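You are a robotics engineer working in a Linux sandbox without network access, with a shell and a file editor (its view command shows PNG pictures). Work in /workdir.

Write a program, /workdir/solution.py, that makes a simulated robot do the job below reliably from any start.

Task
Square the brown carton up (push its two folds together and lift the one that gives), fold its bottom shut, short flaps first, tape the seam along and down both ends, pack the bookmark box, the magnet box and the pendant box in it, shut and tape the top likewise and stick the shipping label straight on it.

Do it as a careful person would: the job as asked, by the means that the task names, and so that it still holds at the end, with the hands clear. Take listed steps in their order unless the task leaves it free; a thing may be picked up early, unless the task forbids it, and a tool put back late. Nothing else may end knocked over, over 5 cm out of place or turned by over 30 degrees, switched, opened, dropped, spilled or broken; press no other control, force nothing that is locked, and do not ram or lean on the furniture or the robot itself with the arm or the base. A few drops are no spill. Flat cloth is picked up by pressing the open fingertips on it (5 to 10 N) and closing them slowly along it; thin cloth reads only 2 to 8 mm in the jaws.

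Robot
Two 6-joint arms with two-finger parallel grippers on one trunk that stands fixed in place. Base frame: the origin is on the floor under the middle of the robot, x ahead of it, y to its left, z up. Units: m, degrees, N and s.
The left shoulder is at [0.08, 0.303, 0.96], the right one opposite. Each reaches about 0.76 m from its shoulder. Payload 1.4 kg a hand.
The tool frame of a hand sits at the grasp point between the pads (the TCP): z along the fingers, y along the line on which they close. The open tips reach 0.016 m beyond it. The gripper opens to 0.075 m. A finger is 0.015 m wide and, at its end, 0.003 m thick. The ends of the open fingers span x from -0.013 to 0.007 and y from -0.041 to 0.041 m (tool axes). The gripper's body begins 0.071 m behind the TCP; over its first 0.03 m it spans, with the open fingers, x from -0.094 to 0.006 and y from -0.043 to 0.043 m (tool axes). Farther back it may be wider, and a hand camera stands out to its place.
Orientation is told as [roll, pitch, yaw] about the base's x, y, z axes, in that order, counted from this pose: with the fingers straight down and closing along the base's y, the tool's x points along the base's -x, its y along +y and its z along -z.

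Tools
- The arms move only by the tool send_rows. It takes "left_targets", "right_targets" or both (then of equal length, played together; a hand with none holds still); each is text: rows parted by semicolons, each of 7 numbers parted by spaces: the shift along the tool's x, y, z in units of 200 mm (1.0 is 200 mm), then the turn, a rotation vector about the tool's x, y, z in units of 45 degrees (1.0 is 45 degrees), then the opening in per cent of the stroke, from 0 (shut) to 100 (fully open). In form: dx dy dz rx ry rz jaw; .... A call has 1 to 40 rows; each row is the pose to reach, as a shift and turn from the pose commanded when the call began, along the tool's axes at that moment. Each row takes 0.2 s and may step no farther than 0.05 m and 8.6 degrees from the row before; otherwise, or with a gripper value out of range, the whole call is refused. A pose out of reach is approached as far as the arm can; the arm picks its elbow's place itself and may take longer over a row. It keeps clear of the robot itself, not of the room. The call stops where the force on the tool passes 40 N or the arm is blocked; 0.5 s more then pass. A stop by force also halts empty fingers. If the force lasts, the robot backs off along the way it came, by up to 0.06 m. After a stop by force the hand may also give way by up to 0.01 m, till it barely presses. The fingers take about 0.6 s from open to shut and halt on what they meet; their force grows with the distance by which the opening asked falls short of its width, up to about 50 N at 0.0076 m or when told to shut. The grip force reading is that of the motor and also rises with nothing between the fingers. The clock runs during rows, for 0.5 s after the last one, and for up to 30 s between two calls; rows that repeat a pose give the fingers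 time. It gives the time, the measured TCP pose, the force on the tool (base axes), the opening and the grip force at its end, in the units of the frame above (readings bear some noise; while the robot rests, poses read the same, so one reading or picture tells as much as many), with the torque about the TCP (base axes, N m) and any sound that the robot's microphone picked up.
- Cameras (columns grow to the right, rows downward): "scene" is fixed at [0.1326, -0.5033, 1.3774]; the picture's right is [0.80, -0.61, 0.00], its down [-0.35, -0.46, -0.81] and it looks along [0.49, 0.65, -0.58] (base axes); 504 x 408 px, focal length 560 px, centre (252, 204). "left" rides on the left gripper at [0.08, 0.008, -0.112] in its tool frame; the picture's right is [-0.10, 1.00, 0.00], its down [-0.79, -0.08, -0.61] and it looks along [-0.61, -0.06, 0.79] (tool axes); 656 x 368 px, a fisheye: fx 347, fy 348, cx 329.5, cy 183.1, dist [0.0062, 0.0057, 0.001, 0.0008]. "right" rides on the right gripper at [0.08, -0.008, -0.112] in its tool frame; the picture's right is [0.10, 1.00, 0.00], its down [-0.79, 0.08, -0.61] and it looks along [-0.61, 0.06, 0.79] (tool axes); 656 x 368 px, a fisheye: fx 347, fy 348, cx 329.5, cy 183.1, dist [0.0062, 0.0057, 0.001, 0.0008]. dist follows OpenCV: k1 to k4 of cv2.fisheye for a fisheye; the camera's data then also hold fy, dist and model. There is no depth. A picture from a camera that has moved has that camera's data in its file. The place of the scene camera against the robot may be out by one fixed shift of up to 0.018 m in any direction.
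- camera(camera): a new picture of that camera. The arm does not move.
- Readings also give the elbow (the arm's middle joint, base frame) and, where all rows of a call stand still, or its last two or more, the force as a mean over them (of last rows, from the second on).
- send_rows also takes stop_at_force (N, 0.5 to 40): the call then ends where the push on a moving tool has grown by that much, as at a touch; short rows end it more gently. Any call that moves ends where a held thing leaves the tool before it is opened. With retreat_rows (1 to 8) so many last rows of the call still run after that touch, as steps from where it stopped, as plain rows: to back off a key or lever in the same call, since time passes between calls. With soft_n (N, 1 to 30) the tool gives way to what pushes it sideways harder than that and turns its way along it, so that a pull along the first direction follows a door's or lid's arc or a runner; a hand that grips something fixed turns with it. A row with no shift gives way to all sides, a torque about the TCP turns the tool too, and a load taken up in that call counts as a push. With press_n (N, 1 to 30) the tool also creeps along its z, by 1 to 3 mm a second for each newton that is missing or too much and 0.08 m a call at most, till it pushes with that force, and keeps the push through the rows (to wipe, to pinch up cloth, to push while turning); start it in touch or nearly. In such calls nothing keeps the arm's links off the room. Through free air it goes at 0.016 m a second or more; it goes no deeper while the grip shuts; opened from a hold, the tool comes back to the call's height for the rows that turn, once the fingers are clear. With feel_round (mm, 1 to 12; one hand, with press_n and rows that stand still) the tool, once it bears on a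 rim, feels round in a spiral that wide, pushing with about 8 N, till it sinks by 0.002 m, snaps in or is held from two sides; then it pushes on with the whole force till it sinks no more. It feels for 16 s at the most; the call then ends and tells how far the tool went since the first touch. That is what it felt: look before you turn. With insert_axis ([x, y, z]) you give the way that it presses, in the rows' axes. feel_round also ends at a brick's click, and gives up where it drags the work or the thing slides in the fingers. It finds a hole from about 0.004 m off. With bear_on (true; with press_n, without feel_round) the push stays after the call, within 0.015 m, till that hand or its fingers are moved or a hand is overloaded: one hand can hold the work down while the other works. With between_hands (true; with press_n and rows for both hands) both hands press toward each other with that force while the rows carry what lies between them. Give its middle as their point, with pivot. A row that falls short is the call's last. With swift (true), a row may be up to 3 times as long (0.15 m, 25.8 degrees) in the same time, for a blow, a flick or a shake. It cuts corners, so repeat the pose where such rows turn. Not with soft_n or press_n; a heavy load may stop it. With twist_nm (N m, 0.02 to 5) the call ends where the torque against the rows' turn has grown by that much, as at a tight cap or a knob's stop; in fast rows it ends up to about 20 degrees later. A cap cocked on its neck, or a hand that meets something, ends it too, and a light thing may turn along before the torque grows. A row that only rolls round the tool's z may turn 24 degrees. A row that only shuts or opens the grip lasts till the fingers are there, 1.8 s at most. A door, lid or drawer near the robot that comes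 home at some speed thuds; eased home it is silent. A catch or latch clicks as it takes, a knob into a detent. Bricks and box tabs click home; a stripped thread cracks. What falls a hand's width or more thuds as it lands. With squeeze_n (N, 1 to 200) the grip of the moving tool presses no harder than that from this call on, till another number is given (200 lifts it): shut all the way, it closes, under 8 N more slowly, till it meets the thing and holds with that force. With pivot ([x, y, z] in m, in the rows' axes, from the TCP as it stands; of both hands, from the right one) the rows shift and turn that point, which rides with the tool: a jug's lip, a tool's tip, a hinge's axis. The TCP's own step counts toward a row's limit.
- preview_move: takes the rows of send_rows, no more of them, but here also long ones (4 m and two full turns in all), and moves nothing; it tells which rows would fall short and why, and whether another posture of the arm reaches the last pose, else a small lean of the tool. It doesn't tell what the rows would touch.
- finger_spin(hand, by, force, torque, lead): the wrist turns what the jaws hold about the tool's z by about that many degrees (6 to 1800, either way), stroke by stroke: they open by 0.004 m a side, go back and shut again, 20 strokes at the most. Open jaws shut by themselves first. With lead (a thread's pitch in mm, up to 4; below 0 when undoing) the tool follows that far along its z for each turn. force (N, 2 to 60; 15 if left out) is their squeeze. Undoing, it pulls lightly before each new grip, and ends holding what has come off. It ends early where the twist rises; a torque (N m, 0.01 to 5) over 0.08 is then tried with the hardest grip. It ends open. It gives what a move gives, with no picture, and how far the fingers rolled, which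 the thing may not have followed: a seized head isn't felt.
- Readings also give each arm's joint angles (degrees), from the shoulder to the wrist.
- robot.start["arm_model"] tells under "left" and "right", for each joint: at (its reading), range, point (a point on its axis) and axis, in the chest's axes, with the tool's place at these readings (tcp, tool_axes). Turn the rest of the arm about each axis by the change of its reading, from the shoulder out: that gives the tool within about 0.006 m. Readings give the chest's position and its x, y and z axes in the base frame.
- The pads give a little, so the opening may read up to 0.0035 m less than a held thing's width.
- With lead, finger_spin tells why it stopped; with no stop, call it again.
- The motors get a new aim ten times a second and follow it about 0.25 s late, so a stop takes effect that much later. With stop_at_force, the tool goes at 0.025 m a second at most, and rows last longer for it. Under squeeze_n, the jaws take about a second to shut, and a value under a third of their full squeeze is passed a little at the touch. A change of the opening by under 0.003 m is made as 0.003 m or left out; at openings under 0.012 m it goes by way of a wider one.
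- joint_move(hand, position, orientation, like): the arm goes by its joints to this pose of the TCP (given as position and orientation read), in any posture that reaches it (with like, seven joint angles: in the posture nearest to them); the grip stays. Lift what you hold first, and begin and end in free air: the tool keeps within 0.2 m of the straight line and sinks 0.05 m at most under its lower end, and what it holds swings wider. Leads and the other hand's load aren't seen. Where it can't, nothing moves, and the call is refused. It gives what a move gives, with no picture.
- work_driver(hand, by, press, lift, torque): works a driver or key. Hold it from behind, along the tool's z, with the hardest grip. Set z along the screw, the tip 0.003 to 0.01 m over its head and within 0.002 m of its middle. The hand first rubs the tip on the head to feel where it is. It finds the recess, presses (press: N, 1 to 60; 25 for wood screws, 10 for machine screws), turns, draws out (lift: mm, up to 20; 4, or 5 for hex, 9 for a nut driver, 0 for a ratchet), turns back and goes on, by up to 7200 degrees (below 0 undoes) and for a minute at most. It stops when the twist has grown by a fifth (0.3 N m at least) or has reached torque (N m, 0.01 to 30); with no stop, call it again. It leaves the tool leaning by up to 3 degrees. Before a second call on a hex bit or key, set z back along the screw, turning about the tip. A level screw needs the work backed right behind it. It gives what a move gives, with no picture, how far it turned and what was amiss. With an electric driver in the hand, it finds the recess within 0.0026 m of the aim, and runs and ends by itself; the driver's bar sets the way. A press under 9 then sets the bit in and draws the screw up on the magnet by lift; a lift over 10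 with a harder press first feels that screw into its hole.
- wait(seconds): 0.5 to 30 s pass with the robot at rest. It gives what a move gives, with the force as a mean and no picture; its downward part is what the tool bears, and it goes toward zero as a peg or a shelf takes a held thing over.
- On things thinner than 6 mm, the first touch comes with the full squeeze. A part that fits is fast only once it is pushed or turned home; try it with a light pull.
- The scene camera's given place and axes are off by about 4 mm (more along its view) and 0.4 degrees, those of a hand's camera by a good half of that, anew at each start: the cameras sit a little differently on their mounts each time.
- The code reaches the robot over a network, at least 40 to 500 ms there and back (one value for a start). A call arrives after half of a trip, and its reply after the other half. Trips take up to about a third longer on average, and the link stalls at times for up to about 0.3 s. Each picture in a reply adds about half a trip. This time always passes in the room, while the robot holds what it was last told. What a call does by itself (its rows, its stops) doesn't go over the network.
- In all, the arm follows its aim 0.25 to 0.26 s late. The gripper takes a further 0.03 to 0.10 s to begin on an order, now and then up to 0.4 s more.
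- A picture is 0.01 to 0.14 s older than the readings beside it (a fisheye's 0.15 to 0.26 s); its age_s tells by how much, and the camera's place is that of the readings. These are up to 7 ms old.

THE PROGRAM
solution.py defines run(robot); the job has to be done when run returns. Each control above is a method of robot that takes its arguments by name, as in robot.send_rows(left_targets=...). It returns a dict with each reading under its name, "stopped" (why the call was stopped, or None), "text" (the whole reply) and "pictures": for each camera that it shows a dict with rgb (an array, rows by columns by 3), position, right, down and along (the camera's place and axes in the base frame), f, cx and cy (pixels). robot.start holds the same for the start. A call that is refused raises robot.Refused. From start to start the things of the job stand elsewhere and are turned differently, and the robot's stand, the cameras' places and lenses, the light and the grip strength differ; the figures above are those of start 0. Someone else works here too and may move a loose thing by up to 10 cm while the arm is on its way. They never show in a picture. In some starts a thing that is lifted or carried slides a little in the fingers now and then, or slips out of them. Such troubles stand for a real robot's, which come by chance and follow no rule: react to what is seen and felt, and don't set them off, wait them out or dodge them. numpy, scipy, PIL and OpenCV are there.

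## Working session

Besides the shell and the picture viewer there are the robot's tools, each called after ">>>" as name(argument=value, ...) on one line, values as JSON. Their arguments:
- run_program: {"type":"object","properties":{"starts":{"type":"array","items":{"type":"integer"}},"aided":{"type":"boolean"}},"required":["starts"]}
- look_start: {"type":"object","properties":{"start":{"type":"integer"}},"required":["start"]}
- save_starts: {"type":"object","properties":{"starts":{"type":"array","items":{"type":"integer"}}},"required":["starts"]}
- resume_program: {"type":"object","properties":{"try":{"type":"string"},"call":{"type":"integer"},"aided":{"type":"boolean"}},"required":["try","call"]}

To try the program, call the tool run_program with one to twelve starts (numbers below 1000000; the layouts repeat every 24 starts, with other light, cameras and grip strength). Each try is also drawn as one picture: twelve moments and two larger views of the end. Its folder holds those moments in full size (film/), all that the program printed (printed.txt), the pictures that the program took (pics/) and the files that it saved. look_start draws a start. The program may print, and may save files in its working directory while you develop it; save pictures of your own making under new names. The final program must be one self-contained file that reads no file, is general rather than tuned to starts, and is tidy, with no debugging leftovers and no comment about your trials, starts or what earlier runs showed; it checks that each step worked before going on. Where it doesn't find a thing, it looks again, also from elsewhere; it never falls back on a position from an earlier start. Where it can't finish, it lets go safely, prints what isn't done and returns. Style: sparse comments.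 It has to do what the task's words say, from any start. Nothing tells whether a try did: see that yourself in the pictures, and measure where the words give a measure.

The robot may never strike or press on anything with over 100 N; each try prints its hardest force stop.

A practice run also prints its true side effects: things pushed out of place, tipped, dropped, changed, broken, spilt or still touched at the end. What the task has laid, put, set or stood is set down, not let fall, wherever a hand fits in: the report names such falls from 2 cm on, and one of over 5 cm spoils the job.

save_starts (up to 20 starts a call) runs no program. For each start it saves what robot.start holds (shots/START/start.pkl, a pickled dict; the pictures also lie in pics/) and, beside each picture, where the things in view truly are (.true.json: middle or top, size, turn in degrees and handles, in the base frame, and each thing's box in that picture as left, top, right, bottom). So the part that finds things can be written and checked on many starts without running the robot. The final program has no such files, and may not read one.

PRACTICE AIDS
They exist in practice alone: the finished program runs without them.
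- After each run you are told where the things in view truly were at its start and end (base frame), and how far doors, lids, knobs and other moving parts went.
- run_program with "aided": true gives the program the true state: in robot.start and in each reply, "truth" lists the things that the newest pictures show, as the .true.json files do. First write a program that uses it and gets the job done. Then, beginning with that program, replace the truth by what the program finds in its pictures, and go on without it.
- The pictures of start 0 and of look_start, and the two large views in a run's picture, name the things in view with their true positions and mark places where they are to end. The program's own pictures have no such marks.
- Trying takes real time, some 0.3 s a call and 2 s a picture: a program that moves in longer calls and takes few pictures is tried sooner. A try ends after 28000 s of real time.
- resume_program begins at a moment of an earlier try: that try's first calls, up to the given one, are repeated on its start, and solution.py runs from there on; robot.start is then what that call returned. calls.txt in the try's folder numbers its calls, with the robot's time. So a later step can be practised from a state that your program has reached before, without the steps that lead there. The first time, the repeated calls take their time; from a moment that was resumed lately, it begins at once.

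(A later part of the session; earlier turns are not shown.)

```bash
cd /workdir; ls; cat solution.py; cat dev.py
```

```text
__pycache__
calib_fit.pkl
dev.py
lg.sh
mont.py
pics
runs
sh.sh
shots
solution.py
src
start0
t1.py
t2.py
t3.py
t4.py
t5.py
t5b.py
v
import sys; sys.path.insert(0,'/workdir')
from dev import *
def run(robot):
    rig=devrig(robot,1)
    KNOWN['red tape gun']=dict(centre=[0.442,-0.443,0.769],size=[0.307,0.125,0.058],yaw=-9)
    KNOWN.update({k:v for k,v in start_truth(1).items() if 'feeder' in k})
    K=square(rig,cframe(KNOWN),flat_pose(0.39,-0.10,-100))
    K=carry(rig,roll_path(K,(0.37,-0.1,0),-100,-90),at=(0,0.015),name='a1',jaw=0.075,dls=range(50,100,5),F=6)
# development loader: everything in src/ in one namespace, plus helpers
import glob, pickle, json, os, sys, time
for _f in sorted(glob.glob('/workdir/src/*.py')):
    exec(compile(open(_f).read(), _f, 'exec'))
np.set_printoptions(precision=4, suppress=True, linewidth=170)
KNOWN = {}
def truth(reply):
    t = reply.get('truth') or []
    if isinstance(t, dict): t = t['things']
    d = {x['name'].replace('brown carton ', ''): x for x in t}
    KNOWN.update(d)
    return d
def angles(d):
    return ' '.join(f"{''.join(w[0] if w!='back' else 'k' for w in k.split()[:-1])}{'W' if k.endswith('wall') else ''}={v['now']:.0f}" for k, v in sorted(d.items()) if 'now' in v)
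def st(rig, tag='', hands=HANDS):
    s = f"[#{rig.robot.n} {rig.last['t']:.0f}s] {tag}"
    for h in hands:
        e = (rig.at[h][:3, 3] - rig.cmd[h][:3, 3]) * 1000
        s += f" | {h[0]} p={rig.at[h][:3,3].round(3)} e={e.round(0)} {gap(rig.at[h],rig.cmd[h])[1]:.1f}d F={rig.force(h)} o={rig.opening(h)*1000:.1f}"
    if rig.last['stopped']: s += ' STOP ' + str(rig.last['stopped'])
    extra = {k: v for k, v in rig.last.items() if not k.startswith(('left_', 'right_', 'chest')) and k not in ('t', 'stopped', 'text', 'pictures', 'truth', 'arm_model') and 'joints allow' not in k}
    print(s, extra or '')
def snap(rig, cam='scene', tag=''):
    v = rig.look(cam); d = truth(rig.seen)
    c = d.get('brown carton')
    print('   ', tag, cam[0], angles({k:x for k,x in d.items() if 'wall' in k and k[0]!='b' or abs(x.get('now',0))>1.5 and 'flap' in k}), (c['centre'], c['yaw'], c['tilt']) if c else '')
    return v, d
def start_truth(n):
    T = {}
    for s in (n % 24, n % 24 + 24):
        for c in ('scene', 'left', 'right'):
            f = f'/workdir/shots/{s}/pics/000_{c}.true.json'
            if os.path.exists(f):
                for t in json.load(open(f))['things']: T[t['name'].replace('brown carton ', '')] = t
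    return T
CAL={1:{'left':[0.63,0.87,-0.91,0.97,3.4,-3.09],'right':[-0.17,1.03,-1.18,0.68,-0.16,-2.63]},
     11:{'left':[-0.47,1.22,-1.01,1.63,0.27,-3.08],'right':[0.25,0.8,-1.01,1.92,2.28,1.18]}}
class Counted:
    # counts calls and stores the rig's state before each, so that a try can be resumed
    def __init__(self,robot,n0=0):
        self._r=robot; self.n=n0; self.start=robot.start; self.Refused=robot.Refused; self.rig=None; self.f=open('states.pkl','wb')
    def save(self):
        if self.rig is not None:
            pickle.dump((self.n,{k:v for k,v in self.rig.__dict__.items() if k not in('robot','seen')},dict(KNOWN)),self.f); self.f.flush()
    def __getattr__(self,name):
        def call(**kw):
            self.save(); self.n+=1
            return getattr(self._r,name)(**kw)
        return call
def devrig(robot,n=None,resume=None):
    import atexit
    r=Counted(robot,resume[1] if resume else 0)
    if resume:
        f=open(f'/workdir/runs/{resume[0]}/states.pkl','rb')
        while True:
            k,state,known=pickle.load(f)
            if k==resume[1]: break
        rig=Rig.__new__(Rig); rig.__dict__.update(state); rig.robot=r; KNOWN.update(known)
    else:
        rig=Rig(r); truth(robot.start)
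        if n is not None:
            for h in HANDS: rig.set_offsets(h,CAL[n][h])
    r.rig=rig; atexit.register(r.save)
    sys.stdout=open('log.txt','w',buffering=1)
    return rig
def camaim(h,cam,target,down,tiltup=12):
    # tool pose whose camera is at cam and sees target a bit above the picture's middle
    z=unit(np.subtract(target,cam)); R=aim(z,-np.asarray(down,float))@rot(EY,37.7-tiltup)
    return pose(np.asarray(cam)-R@vec(0.08,0,-0.112),R)
def keep(v,name):
    pickle.dump(v.__dict__,open(name+'.pkl','wb')); cv2.imwrite(name+'.png',v.rgb[...,::-1])
def load(f):
    v=View.__new__(View); v.__dict__=pickle.load(open(f,'rb')); return v
def ortho(v,T,xr,yr,res=0.0005,grid=0.02):
    # picture of the plane z=0 of frame T; x to the right, y up
    xs=np.arange(xr[0],xr[1],res);ys=np.arange(yr[1],yr[0],-res)
    P=np.stack([*np.meshgrid(xs,ys),np.zeros((len(ys),len(xs)))],-1)
    uv=v.project(apply(T,P)).astype(np.float32)
    im=cv2.remap(v.rgb[...,::-1],uv[...,0],uv[...,1],cv2.INTER_CUBIC).copy()
    if grid:
        for x in np.arange(np.ceil(xr[0]/grid)*grid,xr[1],grid):
            i=int(round((x-xr[0])/res)); im[::6,min(i,im.shape[1]-1)]=(0,255,0); cv2.putText(im,'%d'%round(x*1000),(i+2,im.shape[0]-4),0,0.35,(0,255,255))
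        for y in np.arange(np.ceil(yr[0]/grid)*grid,yr[1],grid):
            j=int(round((yr[1]-y)/res)); im[min(j,im.shape[0]-1),::6]=(0,255,0); cv2.putText(im,'%d'%round(y*1000),(2,j-2),0,0.35,(0,255,255))
    return im
def tip(p,R,d=0.016,x=-0.003):
    return pose(np.asarray(p,float)-R@vec(x,0,d),R)
def stiff(rig,h):
    q=solve_arm(h,rig.read[h])[0]; qc=solve_arm(h,rig.corrected(h,rig.cmd[h],-1))[0]
    tau=-jacobian(h,q).T@np.r_[rig.force(h),rig.last[h+'_torque']]
    return np.radians(qc-q),tau
def cframe(d):
    c=d['brown carton'] if 'brown carton' in d else KNOWN['brown carton']
    return flat_pose(*c['centre'][:2],c['yaw'])
ROLLER=vec(0.1415,-0.0505,0.0)
def ggrasp(al,rev,x,z=-0.005): return pose((x,-0.018,z),aim(-EZ*cos(al)+EX*sin(al),EX if rev else -EX))
def gunpose(p,psi,phi):
    t=vec(cos(psi),sin(psi),0); gx=-EZ*cos(phi)-t*sin(phi); gy=-t*cos(phi)+EZ*sin(phi)
    R=np.c_[gx,gy,np.cross(gx,gy)]
    return pose(p-R@ROLLER,R)
def gsnap(rig,cam,name=None):
    v=rig.look(cam); d=truth(rig.seen); g=d.get('red tape gun')
    if name: keep(v,name)
    print('    gun',{k:x for k,x in g.items() if k not in('name','box')} if g else None,[(k,x) for k,x in d.items() if 'tape' in k and 'gun' not in k])
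    return v,g
def viewpose(h,cam,target,spread=0.04,zmin=0.86):
    best=(-1e9,None)
    for d in [np.zeros(3)]+[s*e*spread for e in np.eye(3) for s in (-1,1)]:
        z=unit(np.subtract(target,cam+d)); a=unit(np.cross(z,EZ+EX*0.01))
        for roll in range(0,360,15):
            for up in (6,14):
                T=camaim(h,cam+d,target,rot(z,roll)@a,up)
                s=min(room(h,T),25)-norm(d)*100-1000*max(0,zmin-T[2,3])
                if s>best[0]: best=(s,T)
    return best[1]
HREV=ggrasp(0,1,-0.046)
def gcmd(p,psi,phi,F=(0,0,0)):
    G=gunpose(np.asarray(p,float),psi,phi)
    return pushing('right',G@HREV,(EZ*4.7,apply(G,(0.025,-0.005,-0.003))),(np.asarray(F,float),np.asarray(p,float)))
def gst(rig,tag):
    G=rig.at['right']@inv(HREV); p=apply(G,ROLLER)
    print(f"[#{rig.robot.n}] {tag} roller={p.round(3)} gx={G[:3,0].round(2)} F={rig.force('right')-vec(0,0,-4.7)} o={rig.opening('right')*1000:.1f}",rig.last['stopped'] or '',[v for k,v in rig.last.items() if 'sound' in k or 'hear' in k])
def csnap(rig,cam,name=None):
    v=rig.look(cam); d=truth(rig.seen); c=d.get('brown carton'); g=d.get('red tape gun')
    if name: keep(v,name)
    print('     ',name,c and (c['centre'],c['yaw'],c['tilt']),g and (g['centre'],g['tilt']),[k for k in d if 'tape' in k and 'gun' not in k])
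    return v
def kframe(d):
    l,r=vec(*d['left wall']['centre']),vec(*d['right wall']['centre'])
    u=unit(r-l); v=-unit(d['left wall']['axis']); v=unit(v-u*(u@v))
    return pose((l+r)/2,np.c_[u,v,np.cross(u,v)])
def blocks():
    B=[]
    for k,t in KNOWN.items():
        if k.endswith('box') or k in('label feeder','red tape gun'): B.append(Block(flat_pose(*t['centre'][:2],t['yaw'],t['centre'][2]),np.array(t['size'])/2))
    return B+[Block(pose((-0.1,0,0.45)),(0.25,0.6,0.45))]
def ksnap(rig,name=None,cams=('scene','left','right')):
    d={}
    for c in cams:
        v=rig.look(c); d.update(truth(rig.seen))
        if name and c==cams[0]: keep(v,name)
        if 'left wall' in d and 'right wall' in d: break
    K=kframe(d) if 'left wall' in d and 'right wall' in d else None
    print('    K',None if K is None else (K[:3,3].round(3),'u',K[:3,0].round(2),'v',K[:3,1].round(2)),angles({k:x for k,x in d.items() if k=='left wall' or abs(x.get('now',0))>2 and 'flap' in k}))
    return K
def clamp(h,gam,dl,side,at=(0,0),gap=0):
    n=EX if h=='left' else -EX
    z=n*cos(gam)+vec(0,sin(dl),-cos(dl))*sin(gam)
    return tip(vec(0,*at)-n*(0.1135+gap),aim(z,n*side),x=0.007 if side>0 else -0.013)
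def plan_clamp(h,path,at,jaw=0.06,dls=range(-180,180,5)):
    B=blocks(); best=(-1e9,)
    for side,gam in ((1,48),(1,40),(1,30),(1,20),(-1,26),(-1,18)):
        for dl in dls:
            H=clamp(h,gam,dl,side,at); m=99
            for K in path:
                m=min(m,room(h,K@H))
                if m<best[0]: break
            else:
                m=min(m,min(clearance(arm_balls(h,K@H,jaw),B) for K in path)*1000)
                if m>best[0]: best=(m,gam,dl,side)
    return best
def roll_path(K0,c1,yaw1,ang,top=0.90,n=7):
    # ang about u (right-handed); ends level at c1
    y0=heading(K0[:3,0]); P=[]
    for s in np.linspace(0,1,n):
        R=rot(EZ,wrap(yaw1-y0)*s)@K0[:3,:3]@rot(EX,ang*s); c=K0[:3,3]*(1-s)+np.asarray(c1)*s
        low=abs(R[2,1])*0.1262+abs(R[2,2])*0.0785
        P.append(pose((c[0],c[1],TABLE+low+0.015),R))
    return [K0]+P+[shifted(P[-1],-EZ*0.015)]
def kblock(K,half=(0.1135,0.1262,0.0785)): return Block(K,half)
def go(rig,h,T,extra=(),jaw=None,load=None):
    r=rig.move(**{h:free_way(rig,h,T,blocks()+list(extra),load,jaw)},speed=0.2,turn=40,jaw=jaw)
    if r: print('STOP in go',h,r); raise Failed(r)
def carry(rig,P,at=(0,0),F=7,jaw=0.06,name=None,dls=range(-180,180,5)):
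    K0=P[0]; H={}
    for h in HANDS:
        b=plan_clamp(h,P,at,jaw,dls); print('   clamp',h,np.round(b,1)); H[h]=b[1:]
        if b[0]<2: raise Failed('no clamp')
    ps=lambda h,K,g=0:K@clamp(h,*H[h],at,g)
    for h in HANDS: go(rig,h,ps(h,K0,0.025),[kblock(K0)],jaw)
    def pr(h,K,F):
        n=K[:3,0]*(1 if h=='left' else -1); T=ps(h,K); return pushing(h,T,(n*F+EZ*0.4,apply(T,(0,0,0.016))))
    rig.move(**{h:[ps(h,K0,0.002),pr(h,K0,F)] for h in HANDS},speed=0.04,hold=2); st(rig,'clamped'); ksnap(rig,name and name+'0')
    m=len(P)//2+1
    for i,part in enumerate((P[1:m],P[m:])):
        rig.move(**{h:[pr(h,K,F) for K in part] for h in HANDS},speed=0.08,turn=25,hold=1); st(rig,'carried'); ksnap(rig,name and name+str(i+1))
    rig.move(**{h:[ps(h,P[-1],0.002),ps(h,P[-1],0.025)] for h in HANDS},speed=0.04)
    return ksnap(rig,name and name+'3')
def ftool(C,h,tilt,pitch=20,skew=12):
    s=1 if h=='left' else -1; u,v=C[:3,0],C[:3,1]
    return rot(EZ,s*skew)@rot(u,pitch)@aim(-EZ*cos(tilt)+s*u*sin(tilt),-v)
def fpose(C,h,a,z,tilt,pitch=20,skew=12,d=0.016):
    R=ftool(C,h,tilt,pitch,skew); s=1 if h=='left' else -1
    c=vec(0.007,0.003*np.sign(R[:,1]@C[:3,0]*s),d)
    return pose(apply(C,(a,0,z))-R@c,R)
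def square(rig,C,C1,zb=0.0063):
    TL,TR=30,24
    for h,a,t in (('right',0.276,TR),('left',-0.124,TL)):
        T=fpose(C,h,a,0.003,t); print(h,'clear',clearance(arm_balls(h,T,0),blocks()),room(h,T))
        go(rig,h,fpose(C,h,a,0.04,t),jaw=0)
    rig.move(left=fpose(C,'left',-0.124,0.01,TL),right=fpose(C,'right',0.276,0.01,TR),speed=0.08)
    rig.move(left=fpose(C,'left',-0.124,-0.007,TL),right=fpose(C,'right',0.276,-0.007,TR),speed=0.03,hold=2); st(rig,'table')
    dz={h:apply(rig.at[h],(0.007,0,0.016))[2]-TABLE-0.0014 for h in HANDS}; print(dz)
    L=lambda C,a,z,t=TL:fpose(C,'left',a,z+dz['left'],t)
    Rr=lambda C,a,z,t=TR:fpose(C,'right',a,z+dz['right'],t)
    rig.move(left=L(C,-0.124,0.0032),right=Rr(C,0.276,0.0024+zb),speed=0.03,hold=2); st(rig,'level')
    def g(th,F,tl=30,C=C,zl=0.0032):
        u=C[:3,0]; a,z=0.15*cos(th),0.15*(sin(th)-sin(2)); w=unit(u*(0.22+a)+EZ*z)
        A,B=L(C,-0.11,zl,tl),Rr(C,0.11+a,0.0024+zb+z); tp=lambda T:apply(T,(0.007,0,0.016))
        return pushing('left',A,(u*F*np.dot(w,u),tp(A))),pushing('right',B,(-w*F,tp(B)))
    for seq in ([(2,2)],[(2,8)],[(10,8)],[(10,12)],[(10,16)],[(10,20)],[(10,25)],[(14,20),(20,14),(30,10),(40,7),(50,5),(60,4),(70,3),(80,3),(86,3,35)],[(86,3,35,blend(C,C1,s),0.008) for s in (0,0.5,1)]):
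        P=[g(*s) for s in seq]
        rig.move(left=[p[0] for p in P],right=[p[1] for p in P],speed=0.06 if len(seq)>1 else 0.03,hold=2)
        st(rig,str(seq[-1][:2])); v,d=snap(rig,'left')
        if rig.last['stopped'] or seq==[(10,25)] and KNOWN['left wall']['now']<4: raise Failed('stop')
    u=C1[:3,0]
    def corner(th,F,t=-40,lift=0):
        p=apply(C1,(0.1115+0.15*cos(th)+0.003,0,0.004+0.15*sin(th)+0.003+lift))
        dirn=unit(-EZ*cos(max(0,115-th))-u*sin(max(0,115-th)))
        return pushing('right',tip(p,ftool(C1,'right',t,10,0),0.003),(dirn*F,p))
    rig.move(right=[corner(88,4),corner(97,6)],hold=2,speed=0.04); snap(rig,'left')
    rig.move(left=[L(C1,-0.15,0.04,35),L(C1,-0.26,0.15,35)]); snap(rig,'left')
    rig.move(right=[corner(t,6) for t in (105,115,125,134)],speed=0.05); rig.wait(15); st(rig,f'over',['right']); snap(rig,'left')
    rig.move(right=[corner(t,3) for t in (125,115,105)]+[shifted(corner(95,0),u*0.01+EZ*0.04)],speed=0.05)
    return ksnap(rig)
```

```bash
cd /workdir; cat src/*.py; cat sh.sh mont.py
```

```text
import math

import cv2
import numpy as np
from scipy.optimize import least_squares
from scipy.spatial.transform import Rotation

TABLE = 0.74
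EX, EY, EZ = np.eye(3)
DOWN = np.diag([-1.0, 1.0, -1.0])
STROKE = 0.075
HANDS = ("left", "right")


class Failed(Exception):
    pass


# ---------------------------------------------------------------- geometry

def vec(*a):
    return np.array(a, float)


def unit(v):
    v = np.asarray(v, float)
    return v / np.linalg.norm(v)


def norm(v):
    return float(np.linalg.norm(v))


def wrap(deg, period=360.0):
    return (deg + period / 2) % period - period / 2


def sin(deg):
    return math.sin(math.radians(deg))


def cos(deg):
    return math.cos(math.radians(deg))


def heading(v):
    return math.degrees(math.atan2(v[1], v[0]))


def expm(w):
    return cv2.Rodrigues(np.asarray(w, float))[0]


def logm(R):
    return Rotation.from_matrix(R).as_rotvec()


def rot(axis, deg):
    return expm(unit(axis) * math.radians(deg))


def pose(p=(0, 0, 0), R=None):
    T = np.eye(4)
    T[:3, 3] = p
    if R is not None:
        T[:3, :3] = R
    return T


def flat_pose(x, y, yaw, z=TABLE):
    return pose((x, y, z), rot(EZ, yaw))


def inv(T):
    return pose(-T[:3, :3].T @ T[:3, 3], T[:3, :3].T)


def apply(T, p):
    return np.asarray(p, float) @ T[:3, :3].T + T[:3, 3]


def shifted(T, d):
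    return pose(T[:3, 3] + d, T[:3, :3])


def turned(T, point, axis, deg):
    R = rot(axis, deg)
    return pose(point + R @ (T[:3, 3] - point), R @ T[:3, :3])


def blend(A, B, s):
    w = logm(A[:3, :3].T @ B[:3, :3])
    return pose(A[:3, 3] + s * (B[:3, 3] - A[:3, 3]), A[:3, :3] @ expm(s * w))


def gap(A, B):
    c = (np.trace(A[:3, :3].T @ B[:3, :3]) - 1) / 2
    return norm(A[:3, 3] - B[:3, 3]), math.degrees(math.acos(min(1.0, max(-1.0, c))))


def aim(z, x):
    """Tool axes with the fingers along z and the camera's side toward x."""
    z = unit(z)
    x = unit(np.asarray(x, float) - np.dot(x, z) * z)
    return np.column_stack([x, np.cross(z, x), z])


def from_rpy(rpy):
    return Rotation.from_euler("xyz", rpy, degrees=True).as_matrix() @ DOWN


def to_rpy(R):
    return Rotation.from_matrix(R @ DOWN).as_euler("xyz", degrees=True)
# ---------------------------------------------------------------- arm kinematics

MIRROR = {"left": -1.0, "right": 1.0}
LOW = vec(-148, -88, 2, -88, 2, -118)
HIGH = vec(173, 118, 175, 88, 178, 118)
SHOULDER_Z = 0.96
UPPER, FORE, WRIST = 0.264, math.hypot(0.245, 0.06), 0.074
FORE_BEND = math.atan2(0.245, 0.06)
WRIST_TO_TCP = vec(0.044, 0, 0.1663)
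STIFFNESS = vec(300, 300, 300, 13.6, 13.6, 12)


def solve_arm(hand, T):
    """Joint angles for a tool pose and how far (degrees) they stay from the nearest limit."""
    s = MIRROR[hand]
    R = T[:3, :3]
    w = T[:3, 3] - R @ WRIST_TO_TCP - (0.06, -0.3 * s, SHOULDER_Z)
    a1 = math.atan2(w[1], w[0])
    c, n = math.cos(a1), math.sin(a1)
    M = np.array([[c, n, 0], [-n, c, 0], [0, 0, 1]]) @ R @ DOWN
    pitch = math.atan2(M[0, 2], M[2, 2])
    a5 = math.asin(max(-1.0, min(1.0, M[1, 2])))
    a6 = -math.atan2(M[1, 0], M[1, 1])
    r = math.hypot(w[0], w[1]) - 0.02 + WRIST * math.sin(pitch)
    z = w[2] + WRIST * math.cos(pitch)
    d = math.hypot(r, z)
    over = max(0.0, d - (UPPER + FORE - 1e-4))
    d = max(d - over, 0.03)
    inner = math.acos((UPPER ** 2 + d * d - FORE ** 2) / (2 * UPPER * d))
    bend = math.acos((d * d - UPPER ** 2 - FORE ** 2) / (2 * UPPER * FORE))
    a2 = math.atan2(r, z) - inner
    a3 = bend - FORE_BEND
    q = np.degrees([s * a1, a2, a3, pitch - a2 - a3, s * a5, s * a6]) + (0, 0, 90, 90, 90, 0)
    q[3] = wrap(q[3])
    room = min((q - LOW).min(), (HIGH - q).min(), math.degrees(bend) - 15 - over * 500)
    return q, float(room)


def arm_frames(hand, q):
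    """Shoulder, elbow, fourth joint and wrist points, and the tool pose."""
    s = MIRROR[hand]
    R = rot(EZ, s * q[0])
    shoulder = vec(0.06, -0.3 * s, SHOULDER_Z) + R @ (0.02, 0, 0)
    R = R @ rot(EY, q[1])
    elbow = shoulder + R @ (0, 0, UPPER)
    R = R @ rot(EY, q[2] - 90)
    fourth = elbow + R @ (0.245, 0, 0.06)
    R = R @ rot(EY, q[3] - 90)
    wrist = fourth - R @ (0, 0, WRIST)
    R = R @ rot(EX, -s * (q[4] - 90)) @ rot(EZ, -s * q[5]) @ DOWN
    return shoulder, elbow, fourth, wrist, pose(wrist + R @ WRIST_TO_TCP, R)


def room(hand, *poses):
    return min(solve_arm(hand, T)[1] for T in poses)


def jacobian(hand, q):
    """Columns: TCP shift (m) and turn (rad) for one radian of each joint."""
    T = arm_frames(hand, q)[-1]
    J = np.zeros((6, 6))
    for i in range(6):
        U = arm_frames(hand, q + 0.01 * np.eye(6)[i])[-1]
        J[:, i] = np.r_[U[:3, 3] - T[:3, 3], logm(U[:3, :3] @ T[:3, :3].T)] / math.radians(0.01)
    return J


def pushing(hand, T, *loads):
    """The pose to ask for so that the soft arm stays at T while it exerts each (force, point)."""
    wrench = np.zeros(6)
    for load in loads:
        force, point = load if isinstance(load, tuple) else (load, T[:3, 3])
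        wrench += np.r_[force, np.cross(point - T[:3, 3], force)]
    q = solve_arm(hand, T)[0]
    give = np.degrees(jacobian(hand, q).T @ wrench / STIFFNESS)
    return arm_frames(hand, q + give)[-1] @ inv(arm_frames(hand, q)[-1]) @ T
# ---------------------------------------------------------------- cameras

class View:
    """One picture with its lens and its camera's pose (x right, y down, z along)."""

    def __init__(self, data):
        self.rgb = np.ascontiguousarray(data["rgb"], dtype=np.uint8)
        U, _, V = np.linalg.svd(np.column_stack([data["right"], data["down"], data["along"]]))
        self.T = pose(data["position"], U @ V)
        self.f = vec(data["f"], data.get("fy", data["f"]))
        self.c = vec(data["cx"], data["cy"])
        self.fisheye = data.get("model") == "fisheye"
        self.dist = np.asarray(data.get("dist", np.zeros(4)), float)
        self.size = self.rgb.shape[1], self.rgb.shape[0]

    def bend(self, t):
        k, t2 = self.dist, t * t
        return t * (1 + t2 * (k[0] + t2 * (k[1] + t2 * (k[2] + t2 * k[3]))))

    def project(self, P, T=None):
        T = self.T if T is None else T
        Q = (np.asarray(P, float) - T[:3, 3]) @ T[:3, :3]
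        if self.fisheye:
            r = np.maximum(np.hypot(Q[..., 0], Q[..., 1]), 1e-9)
            scale = self.bend(np.minimum(np.arctan2(r, Q[..., 2]), 1.6)) / r
        else:
            scale = 1 / np.maximum(Q[..., 2], 1e-3)
        return Q[..., :2] * scale[..., None] * self.f + self.c

    def rays(self, uv):
        m = (np.asarray(uv, float) - self.c) / self.f
        r = np.maximum(np.hypot(m[..., 0], m[..., 1]), 1e-9)
        t = r if self.fisheye else np.arctan(r)
        if self.fisheye:
            for _ in range(4):
                t = t + r - self.bend(t)
        d = np.concatenate([m * (np.sin(t) / r)[..., None], np.cos(t)[..., None]], -1)
        return d @ self.T[:3, :3].T

    def on_level(self, uv, z):
        d = self.rays(uv)
        k = (z - self.T[2, 3]) / np.minimum(d[..., 2], -1e-3)
        return self.T[:3, 3] + d * k[..., None]

    def inside(self, uv, margin=2):
        return ((uv >= margin) & (uv <= np.subtract(self.size, 1 + margin))).all(-1)
# ---------------------------------------------------------------- motion

class Rig:
    """Both arms, moved by absolute poses."""

    def __init__(self, robot):
        self.robot = robot
        self.cmd, self.at, self.read, self.jaw = {}, {}, {}, {}
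        self.offset = {h: np.zeros(6) for h in HANDS}
        self.mount = {c: np.eye(4) for c in HANDS + ("scene",)}
        self.take(robot.start)
        for h in HANDS:
            self.cmd[h] = self.at[h].copy()
            self.jaw[h] = self.opening(h)

    def corrected(self, hand, T, sign=1.0):
        """The true pose for a read one, or (sign -1) the pose to ask for."""
        q = solve_arm(hand, T)[0]
        return arm_frames(hand, q + sign * self.offset[hand])[-1] @ inv(arm_frames(hand, q)[-1]) @ T

    def set_offsets(self, hand, offset):
        asked = self.corrected(hand, self.cmd[hand], -1)
        self.offset[hand] = np.array(offset, float)
        self.cmd[hand] = self.corrected(hand, asked)
        self.take(self.last)

    def take(self, reply):
        if "left_position" in reply:
            self.last = reply
            for h in HANDS:
                self.read[h] = pose(reply[h + "_position"], from_rpy(reply[h + "_orientation"]))
                self.at[h] = self.corrected(h, self.read[h])
        return reply

    def opening(self, hand):
        return float(self.last[hand + "_opening"])

    def force(self, hand):
        return np.array(self.last[hand + "_force"], float)

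    def joints(self, hand):
        return np.delete(np.array(self.last[hand + "_joint angles"], float), 2)

    def look(self, camera):
        self.seen = self.robot.camera(camera=camera)
        view = View(self.seen["pictures"][camera])
        view.name, view.given = camera, view.T.copy()
        if camera in HANDS:
            view.read, view.tool, view.jaw = self.read[camera], self.at[camera], self.opening(camera)
            view.T = view.tool @ inv(view.read) @ view.T
        view.T = view.T @ self.mount[camera]
        return view

    def wait(self, seconds):
        self.take(self.robot.wait(seconds=seconds))

    def play(self, tracks, **options):
        """Send per-hand lists of (pose, opening), one entry a row."""
        n = max(len(t) for t in tracks.values())
        tracks = {h: list(t) + [t[-1]] * (n - len(t)) for h, t in tracks.items()}
        size = math.ceil(n / math.ceil(n / 40))
        for first in range(0, n, size):
            args = {}
            for h, track in tracks.items():
                rows, back = [], inv(self.corrected(h, self.cmd[h], -1))
                for T, jaw in track[first:first + size]:
                    D = back @ self.corrected(h, T, -1)
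                    row = [*D[:3, 3] / 0.2, *np.degrees(logm(D[:3, :3])) / 45, np.clip(jaw / STROKE * 100, 0, 100)]
                    rows.append(" ".join(f"{v:.5f}" for v in row))
                args[h + "_targets"] = "; ".join(rows)
            reply = self.take(self.robot.send_rows(**args, **options))
            for h, track in tracks.items():
                self.cmd[h], self.jaw[h] = track[first:first + size][-1]
            if reply["stopped"]:
                for h in HANDS:
                    self.cmd[h] = self.at[h].copy()
                return reply["stopped"]
        return None

    def move(self, speed=0.12, turn=35.0, hold=0, jaw=None, options=None, **paths):
        """Lead hands through lists of poses; lists of equal length are kept in step."""
        paths = {h: [self.cmd[h]] + (p if isinstance(p, list) else [p]) for h, p in paths.items()}
        legs = max(len(p) for p in paths.values())
        paths = {h: p + [p[-1]] * (legs - len(p)) for h, p in paths.items()}
        cost = [0.0]
        for i in range(1, legs):
            gaps = np.array([gap(p[i - 1], p[i]) for p in paths.values()])
            cost.append(cost[-1] + max(1e-6, (gaps / (min(speed * 0.2, 0.045), min(turn * 0.2, 8.0))).max()))
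        n = max(1, math.ceil(cost[-1]))
        marks = np.interp(np.arange(1, n + 1) * cost[-1] / n, cost, np.arange(legs))
        tracks = {}
        for h, p in paths.items():
            want = jaw.get(h, self.jaw[h]) if isinstance(jaw, dict) else self.jaw[h] if jaw is None else jaw
            tracks[h] = []
            for m in marks:
                i = min(int(m), legs - 2)
                tracks[h].append((blend(p[i], p[i + 1], m - i), want))
            tracks[h] += [tracks[h][-1]] * hold
        return self.play(tracks, **(options or {}))

    def grip(self, hand, width, squeeze=None):
        options = {} if squeeze is None else {"squeeze_n": squeeze}
        self.play({hand: [(self.cmd[hand], width)] * 3}, **options)
        return self.opening(hand)

    def jump(self, hand, T):
        ask = self.corrected(hand, T, -1)
        q = np.insert(solve_arm(hand, ask)[0], 2, 0.0)
        reply = self.take(self.robot.joint_move(hand=hand, position=ask[:3, 3].tolist(),
                                                orientation=to_rpy(ask[:3, :3]).tolist(), like=q.tolist()))
        self.cmd[hand] = self.at[hand].copy() if reply["stopped"] else T.copy()
        return reply["stopped"]
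# ---------------------------------------------------------------- clearance

class Block:
    """An obstacle: a box with its pose and half sizes."""

    def __init__(self, T, half):
        self.T, self.half = T, np.asarray(half, float)

    def distance(self, points):
        d = np.abs((points - self.T[:3, 3]) @ self.T[:3, :3]) - self.half
        return np.linalg.norm(np.maximum(d, 0), axis=-1) + np.minimum(d.max(-1), 0)


def chain(a, b, n):
    return np.linspace(np.asarray(a, float), np.asarray(b, float), n)


def hand_balls(jaw):
    """Balls (x, y, z, radius) in tool axes that cover the hand behind its fingertips."""
    parts = [chain((-0.044, 0, -0.1, 0.03), (-0.044, 0, -0.17, 0.036), 4),
             chain((0, 0, -0.135, 0.008), (0.08, 0, -0.112, 0.018), 4)]
    for s in (-1, 1):
        inner, outer = s * (jaw / 2 + 0.003), s * (jaw / 2 + 0.017)
        parts += [chain((0.004, inner, -0.005, 0.005), (0.003, outer, -0.058, 0.006), 4),
                  chain((-0.028, inner, -0.005, 0.004), (-0.048, inner, -0.027, 0.004), 2),
                  chain((-0.074, inner, -0.039, 0.004), (-0.102, inner, -0.05, 0.004), 2),
                  chain((-0.025, outer, -0.058, 0.006), (-0.1, outer, -0.058, 0.006), 4),
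                  chain((-0.002, s * 0.037, -0.077, 0.009), (-0.088, s * 0.037, -0.077, 0.009), 5)]
    return np.vstack(parts)


def placed(T, balls):
    return np.column_stack([apply(T, balls[:, :3]), balls[:, 3]])


def arm_balls(hand, T, jaw):
    _, elbow, fourth, wrist, _ = arm_frames(hand, solve_arm(hand, T)[0])
    return np.vstack([placed(T, hand_balls(jaw)), chain((*wrist, 0.04), (*fourth, 0.048), 3),
                      chain((*fourth, 0.04), (*elbow, 0.055), 6)])


def clearance(balls, blocks):
    gaps = [balls[:, 2] - TABLE] + [b.distance(balls[:, :3]) for b in blocks]
    return float((np.min(gaps, 0) - balls[:, 3]).min())


def apart(a, b):
    d = np.linalg.norm(a[:, None, :3] - b[None, :, :3], axis=-1)
    return float((d - a[:, None, 3] - b[None, :, 3]).min())


def other(hand):
    return HANDS[hand == "left"]


def joint_line(hand, qa, qb, step=4.0):
    n = max(1, math.ceil(np.abs(qb - qa).max() / step))
    return [arm_frames(hand, qa + (qb - qa) * i / n)[-1] for i in range(1, n + 1)]


def free_way(rig, hand, goal, blocks, load=None, jaw=None, margin=0.02):
    """Poses from the hand's place to the goal that keep clear of the blocks and the other arm."""
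    jaw = rig.jaw[hand] if jaw is None else jaw
    partner = arm_balls(other(hand), rig.cmd[other(hand)], rig.jaw[other(hand)])

    def gap_at(T):
        balls = np.vstack([arm_balls(hand, T, jaw), placed(T, tip_balls(jaw) if load is None else load)])
        return min(clearance(balls, blocks), apart(balls, partner) - 0.01)

    start = rig.cmd[hand]
    ends = [(T[:3, 3], gap_at(T) - 0.002) for T in (start, goal)]

    def slack(way, floor):
        worst = 1.0
        for T in way:
            need = min([margin] + [g + 0.3 * norm(T[:3, 3] - p) for p, g in ends])
            worst = min(worst, gap_at(T) - need, room(hand, T) * 0.01 + 0.002)
            if worst < floor:
                break
        return worst

    qa, qb = solve_arm(hand, start)[0], solve_arm(hand, goal)[0]
    lifts = [vec(0, -a, b, 0, 0, 0) for a, b in ((10, 0), (20, 0), (25, 15), (35, 0), (45, 20))]
    plans = [[]] + [via for d in lifts for via in ([(qa + qb) / 2 + d], [qa + d], [qb + d], [qa + d, qb + d])]
    dice = np.random.default_rng(0)
    for _ in range(150):
        plans.append([q + lifts[dice.integers(4)] + dice.normal(0, 18, 6) for q in (qa, qb)])
    best = (-1.0, None)
    for via in plans:
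        stops = [qa] + [np.clip(q, LOW + 4, HIGH - 4) for q in via] + [qb]
        way = [T for a, b in zip(stops, stops[1:]) for T in joint_line(hand, a, b)]
        score = slack(way, best[0])
        if score > best[0]:
            best = (score, way)
        if score >= 0:
            break
    if best[0] < -0.6 * margin:
        raise Failed(f"no free way for the {hand} hand")
    return best[1][:-1] + [goal]


def tip_balls(jaw):
    return np.array([(-0.003, s * (jaw / 2 + 0.002), 0.008, 0.008) for s in (-1, 1)])
#!/bin/bash
cd /workdir; R=$(ls -d runs/* | tail -1); cut -c1-${W:-230} $R/log.txt; rm -f v/m.png; ls $R/a[0-9]*.png >/dev/null 2>&1 && python3 mont.py ${1:-3} ${2:-0.66} $(ls $R/a[0-9]*.png | sort -V); true
import sys,cv2,numpy as np
def mont(files,cols,scale=1.0,out='v/m.png',labels=None):
    ims=[cv2.imread(f) if isinstance(f,str) else f for f in files]
    ims=[cv2.resize(i,None,fx=scale,fy=scale,interpolation=cv2.INTER_AREA if scale<1 else cv2.INTER_CUBIC) for i in ims]
    h=max(i.shape[0] for i in ims);w=max(i.shape[1] for i in ims)
    rows=(len(ims)+cols-1)//cols
    M=np.zeros((rows*h,cols*w,3),np.uint8)
    for k,i in enumerate(ims):
        M[k//cols*h:k//cols*h+i.shape[0],k%cols*w:k%cols*w+i.shape[1]]=i
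        t=labels[k] if labels else (files[k].split('/')[-1][:-4] if isinstance(files[k],str) else str(k))
        cv2.putText(M,t,(k%cols*w+3,k//cols*h+14),0,0.45,(0,255,255),1)
    cv2.imwrite(out,M)
if __name__=='__main__':
    mont(sys.argv[3:],int(sys.argv[1]),float(sys.argv[2]))
```

>>> run_program(starts=[1], aided=true)

```text
start 1: the program crashed; ended at 10 s after 7 calls; force stops 2, the hardest at 46 N; side effects: none; picture: runs/024_start1/film.png
truly, at the start (base frame, m): brown carton middle [0.359, -0.075, 0.742], turned -83.0 degrees; bookmark box middle [0.398, 0.344, 0.751], turned 74.0 degrees; brown carton inside top [0.315, -0.081, 0.818], turned -83.0 degrees; magnet box middle [0.403, 0.149, 0.755], turned -177.0 degrees; pendant box middle [0.579, -0.071, 0.757], turned 59.0 degrees; shipping label middle [0.54, 0.128, 0.815], turned -110.0 degrees; brown carton left bottom flap middle [0.27, -0.051, 0.748], turned to 0.0 degrees (shut 90.0, open 0.0); brown carton left wall middle [0.354, -0.04, 0.748], turned to 2.0 degrees (shut 90.0, open 0.0); brown carton front bottom flap middle [0.271, -0.087, 0.742], turned to 0.0 degrees (shut 90.0, open 0.0); brown carton back wall middle [0.378, -0.224, 0.751], turned to 178.0 degrees (shut 90.0, open 0.0); brown carton back bottom flap middle [0.29, -0.235, 0.751], turned to 0.0 degrees (shut 90.0, open 0.0); brown carton left top flap middle [0.439, -0.03, 0.748], turned to 0.0 degrees (shut 90.0, open 0.0); brown carton front top flap middle [0.447, -0.064, 0.742], turned to 0.0 degrees (shut 90.0, open 0.0); brown carton right bottom flap middle [0.298, -0.27, 0.744], turned to -0.0 degrees (shut 90.0, open 0.0); brown carton right wall middle [0.383, -0.259, 0.744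], turned to 2.0 degrees (shut 90.0, open 0.0); brown carton back top flap middle [0.466, -0.212, 0.751], turned to 0.0 degrees (shut 90.0, open 0.0)
truly, at the end (base frame, m): brown carton middle [0.358, -0.07, 0.742], turned -83.0 degrees; bookmark box middle [0.398, 0.344, 0.751], turned 74.0 degrees; brown carton inside top [0.314, -0.076, 0.818], turned -83.0 degrees; magnet box middle [0.403, 0.149, 0.755], turned -177.0 degrees; pendant box middle [0.579, -0.071, 0.757], turned 59.0 degrees; shipping label middle [0.54, 0.128, 0.815], turned -110.0 degrees; brown carton right wall middle [0.382, -0.254, 0.744], turned to 2.0 degrees (shut 90.0, open 0.0); brown carton left wall middle [0.354, -0.035, 0.748], turned to 2.0 degrees (shut 90.0, open 0.0); brown carton right bottom flap middle [0.298, -0.264, 0.744], turned to -0.0 degrees (shut 90.0, open 0.0); brown carton back wall middle [0.378, -0.219, 0.751], turned to 178.0 degrees (shut 90.0, open 0.0); brown carton left bottom flap middle [0.27, -0.046, 0.748], turned to 0.0 degrees (shut 90.0, open 0.0); brown carton left top flap middle [0.438, -0.024, 0.748], turned to 0.0 degrees (shut 90.0, open 0.0); red tape gun middle [0.442, -0.443, 0.769], turned -9.0 degrees; brown carton back bottom flap middle [0.289, -0.23, 0.751], turned to 0.0 degrees (shut 90.0, open 0.0); brown carton back top flap middle [0.466, -0.207, 0.751], turned to 0.0 degrees (shut 90.0, open 0.0); brown carton front bottom flap middle [0.27, -0.081, 0.742], turned to 0.0 degrees (shut 90.0, open 0.0)
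truly, parts that move: brown carton left bottom flap turns from 90 (shut) to 0 (open) degrees: 0 at the start, 0 to 0 on the way, 0 at the end; brown carton left wall turns from 90 (shut) to 0 (open) degrees: 2 at the start, 2 to 2 on the way, 2 at the end; brown carton front bottom flap turns from 90 (shut) to 0 (open) degrees: 0 at the start, 0 to 0 on the way, 0 at the end; brown carton back wall turns from 90 (shut) to 0 (open) degrees: 178 at the start, 178 to 178 on the way, 178 at the end; brown carton back bottom flap turns from 90 (shut) to 0 (open) degrees: 0 at the start, 0 to 0 on the way, 0 at the end; brown carton left top flap turns from 90 (shut) to 0 (open) degrees: 0 at the start, 0 to 0 on the way, 0 at the end; brown carton front top flap turns from 90 (shut) to 0 (open) degrees: 0 at the start, 0 to 0 on the way, 0 at the end; brown carton right bottom flap turns from 90 (shut) to 0 (open) degrees: -0 at the start, -0 to -0 on the way, -0 at the end
Traceback (most recent call last):
  File "solution.py", line 7, in run
    K=square(rig,cframe(KNOWN),flat_pose(0.39,-0.10,-100))
  File "/workdir/dev.py", line 215, in square
    if rig.last['stopped'] or seq==[(10,25)] and KNOWN['left wall']['now']<4: raise Failed('stop')
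                                                                              ^^^^^^^^^^^^^^^^^^^^
dev.Failed: stop
```

```bash
cd /workdir; W=260 ./sh.sh 4 0.6; cat runs/024_start1/calls.txt | cut -c1-200
```

```text
right clear -0.016913648154839468 54.11267230385856
left clear 0.013296733875956094 35.42254326276645
[#4 7s] table | l p=[0.342 0.058 0.755] e=[0. 0. 0.] 0.0d F=[-1.9  0.2  0.8] o=0.0 | r p=[ 0.395 -0.359  0.755] e=[0. 0. 0.] 0.0d F=[-1.3 -3.3  6.1] o=0.0 STOP stopped in row 5 (left hand): the force on the tool passed its limit at 43 N (the readings are from 
{'left': np.float64(-0.0015393720668653175), 'right': np.float64(-0.0027980711766447)}
[#5 8s] level | l p=[0.342 0.059 0.755] e=[-1. -0. -1.] 0.2d F=[-1.   1.9  5.4] o=0.0 | r p=[ 0.395 -0.358  0.759] e=[ 1.  0. -2.] 0.5d F=[ 0.5 -0.4 -0.7] o=0.0 {'stops so far': '1, the hardest at 43 N'}
[#6 10s] (2, 2) | l p=[0.341 0.057 0.755] e=[0. 0. 0.] 0.0d F=[-0.8  4.3  8.1] o=0.0 | r p=[ 0.389 -0.34   0.76 ] e=[0. 0. 0.] 0.0d F=[-0.6  0.  -0.6] o=0.0 STOP stopped in row 6 (left hand): the force on the tool passed its limit at 46 N (the readings are fro
     l lW=2 rW=2 ([0.358, -0.07, 0.742], -83.0, 0)
1 2.4 s send_rows
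2 4.5 s send_rows
3 5.5 s send_rows
4 7.0 s send_rows
5 8.4 s send_rows
6 10.1 s send_rows
7 10.2 s camera
```

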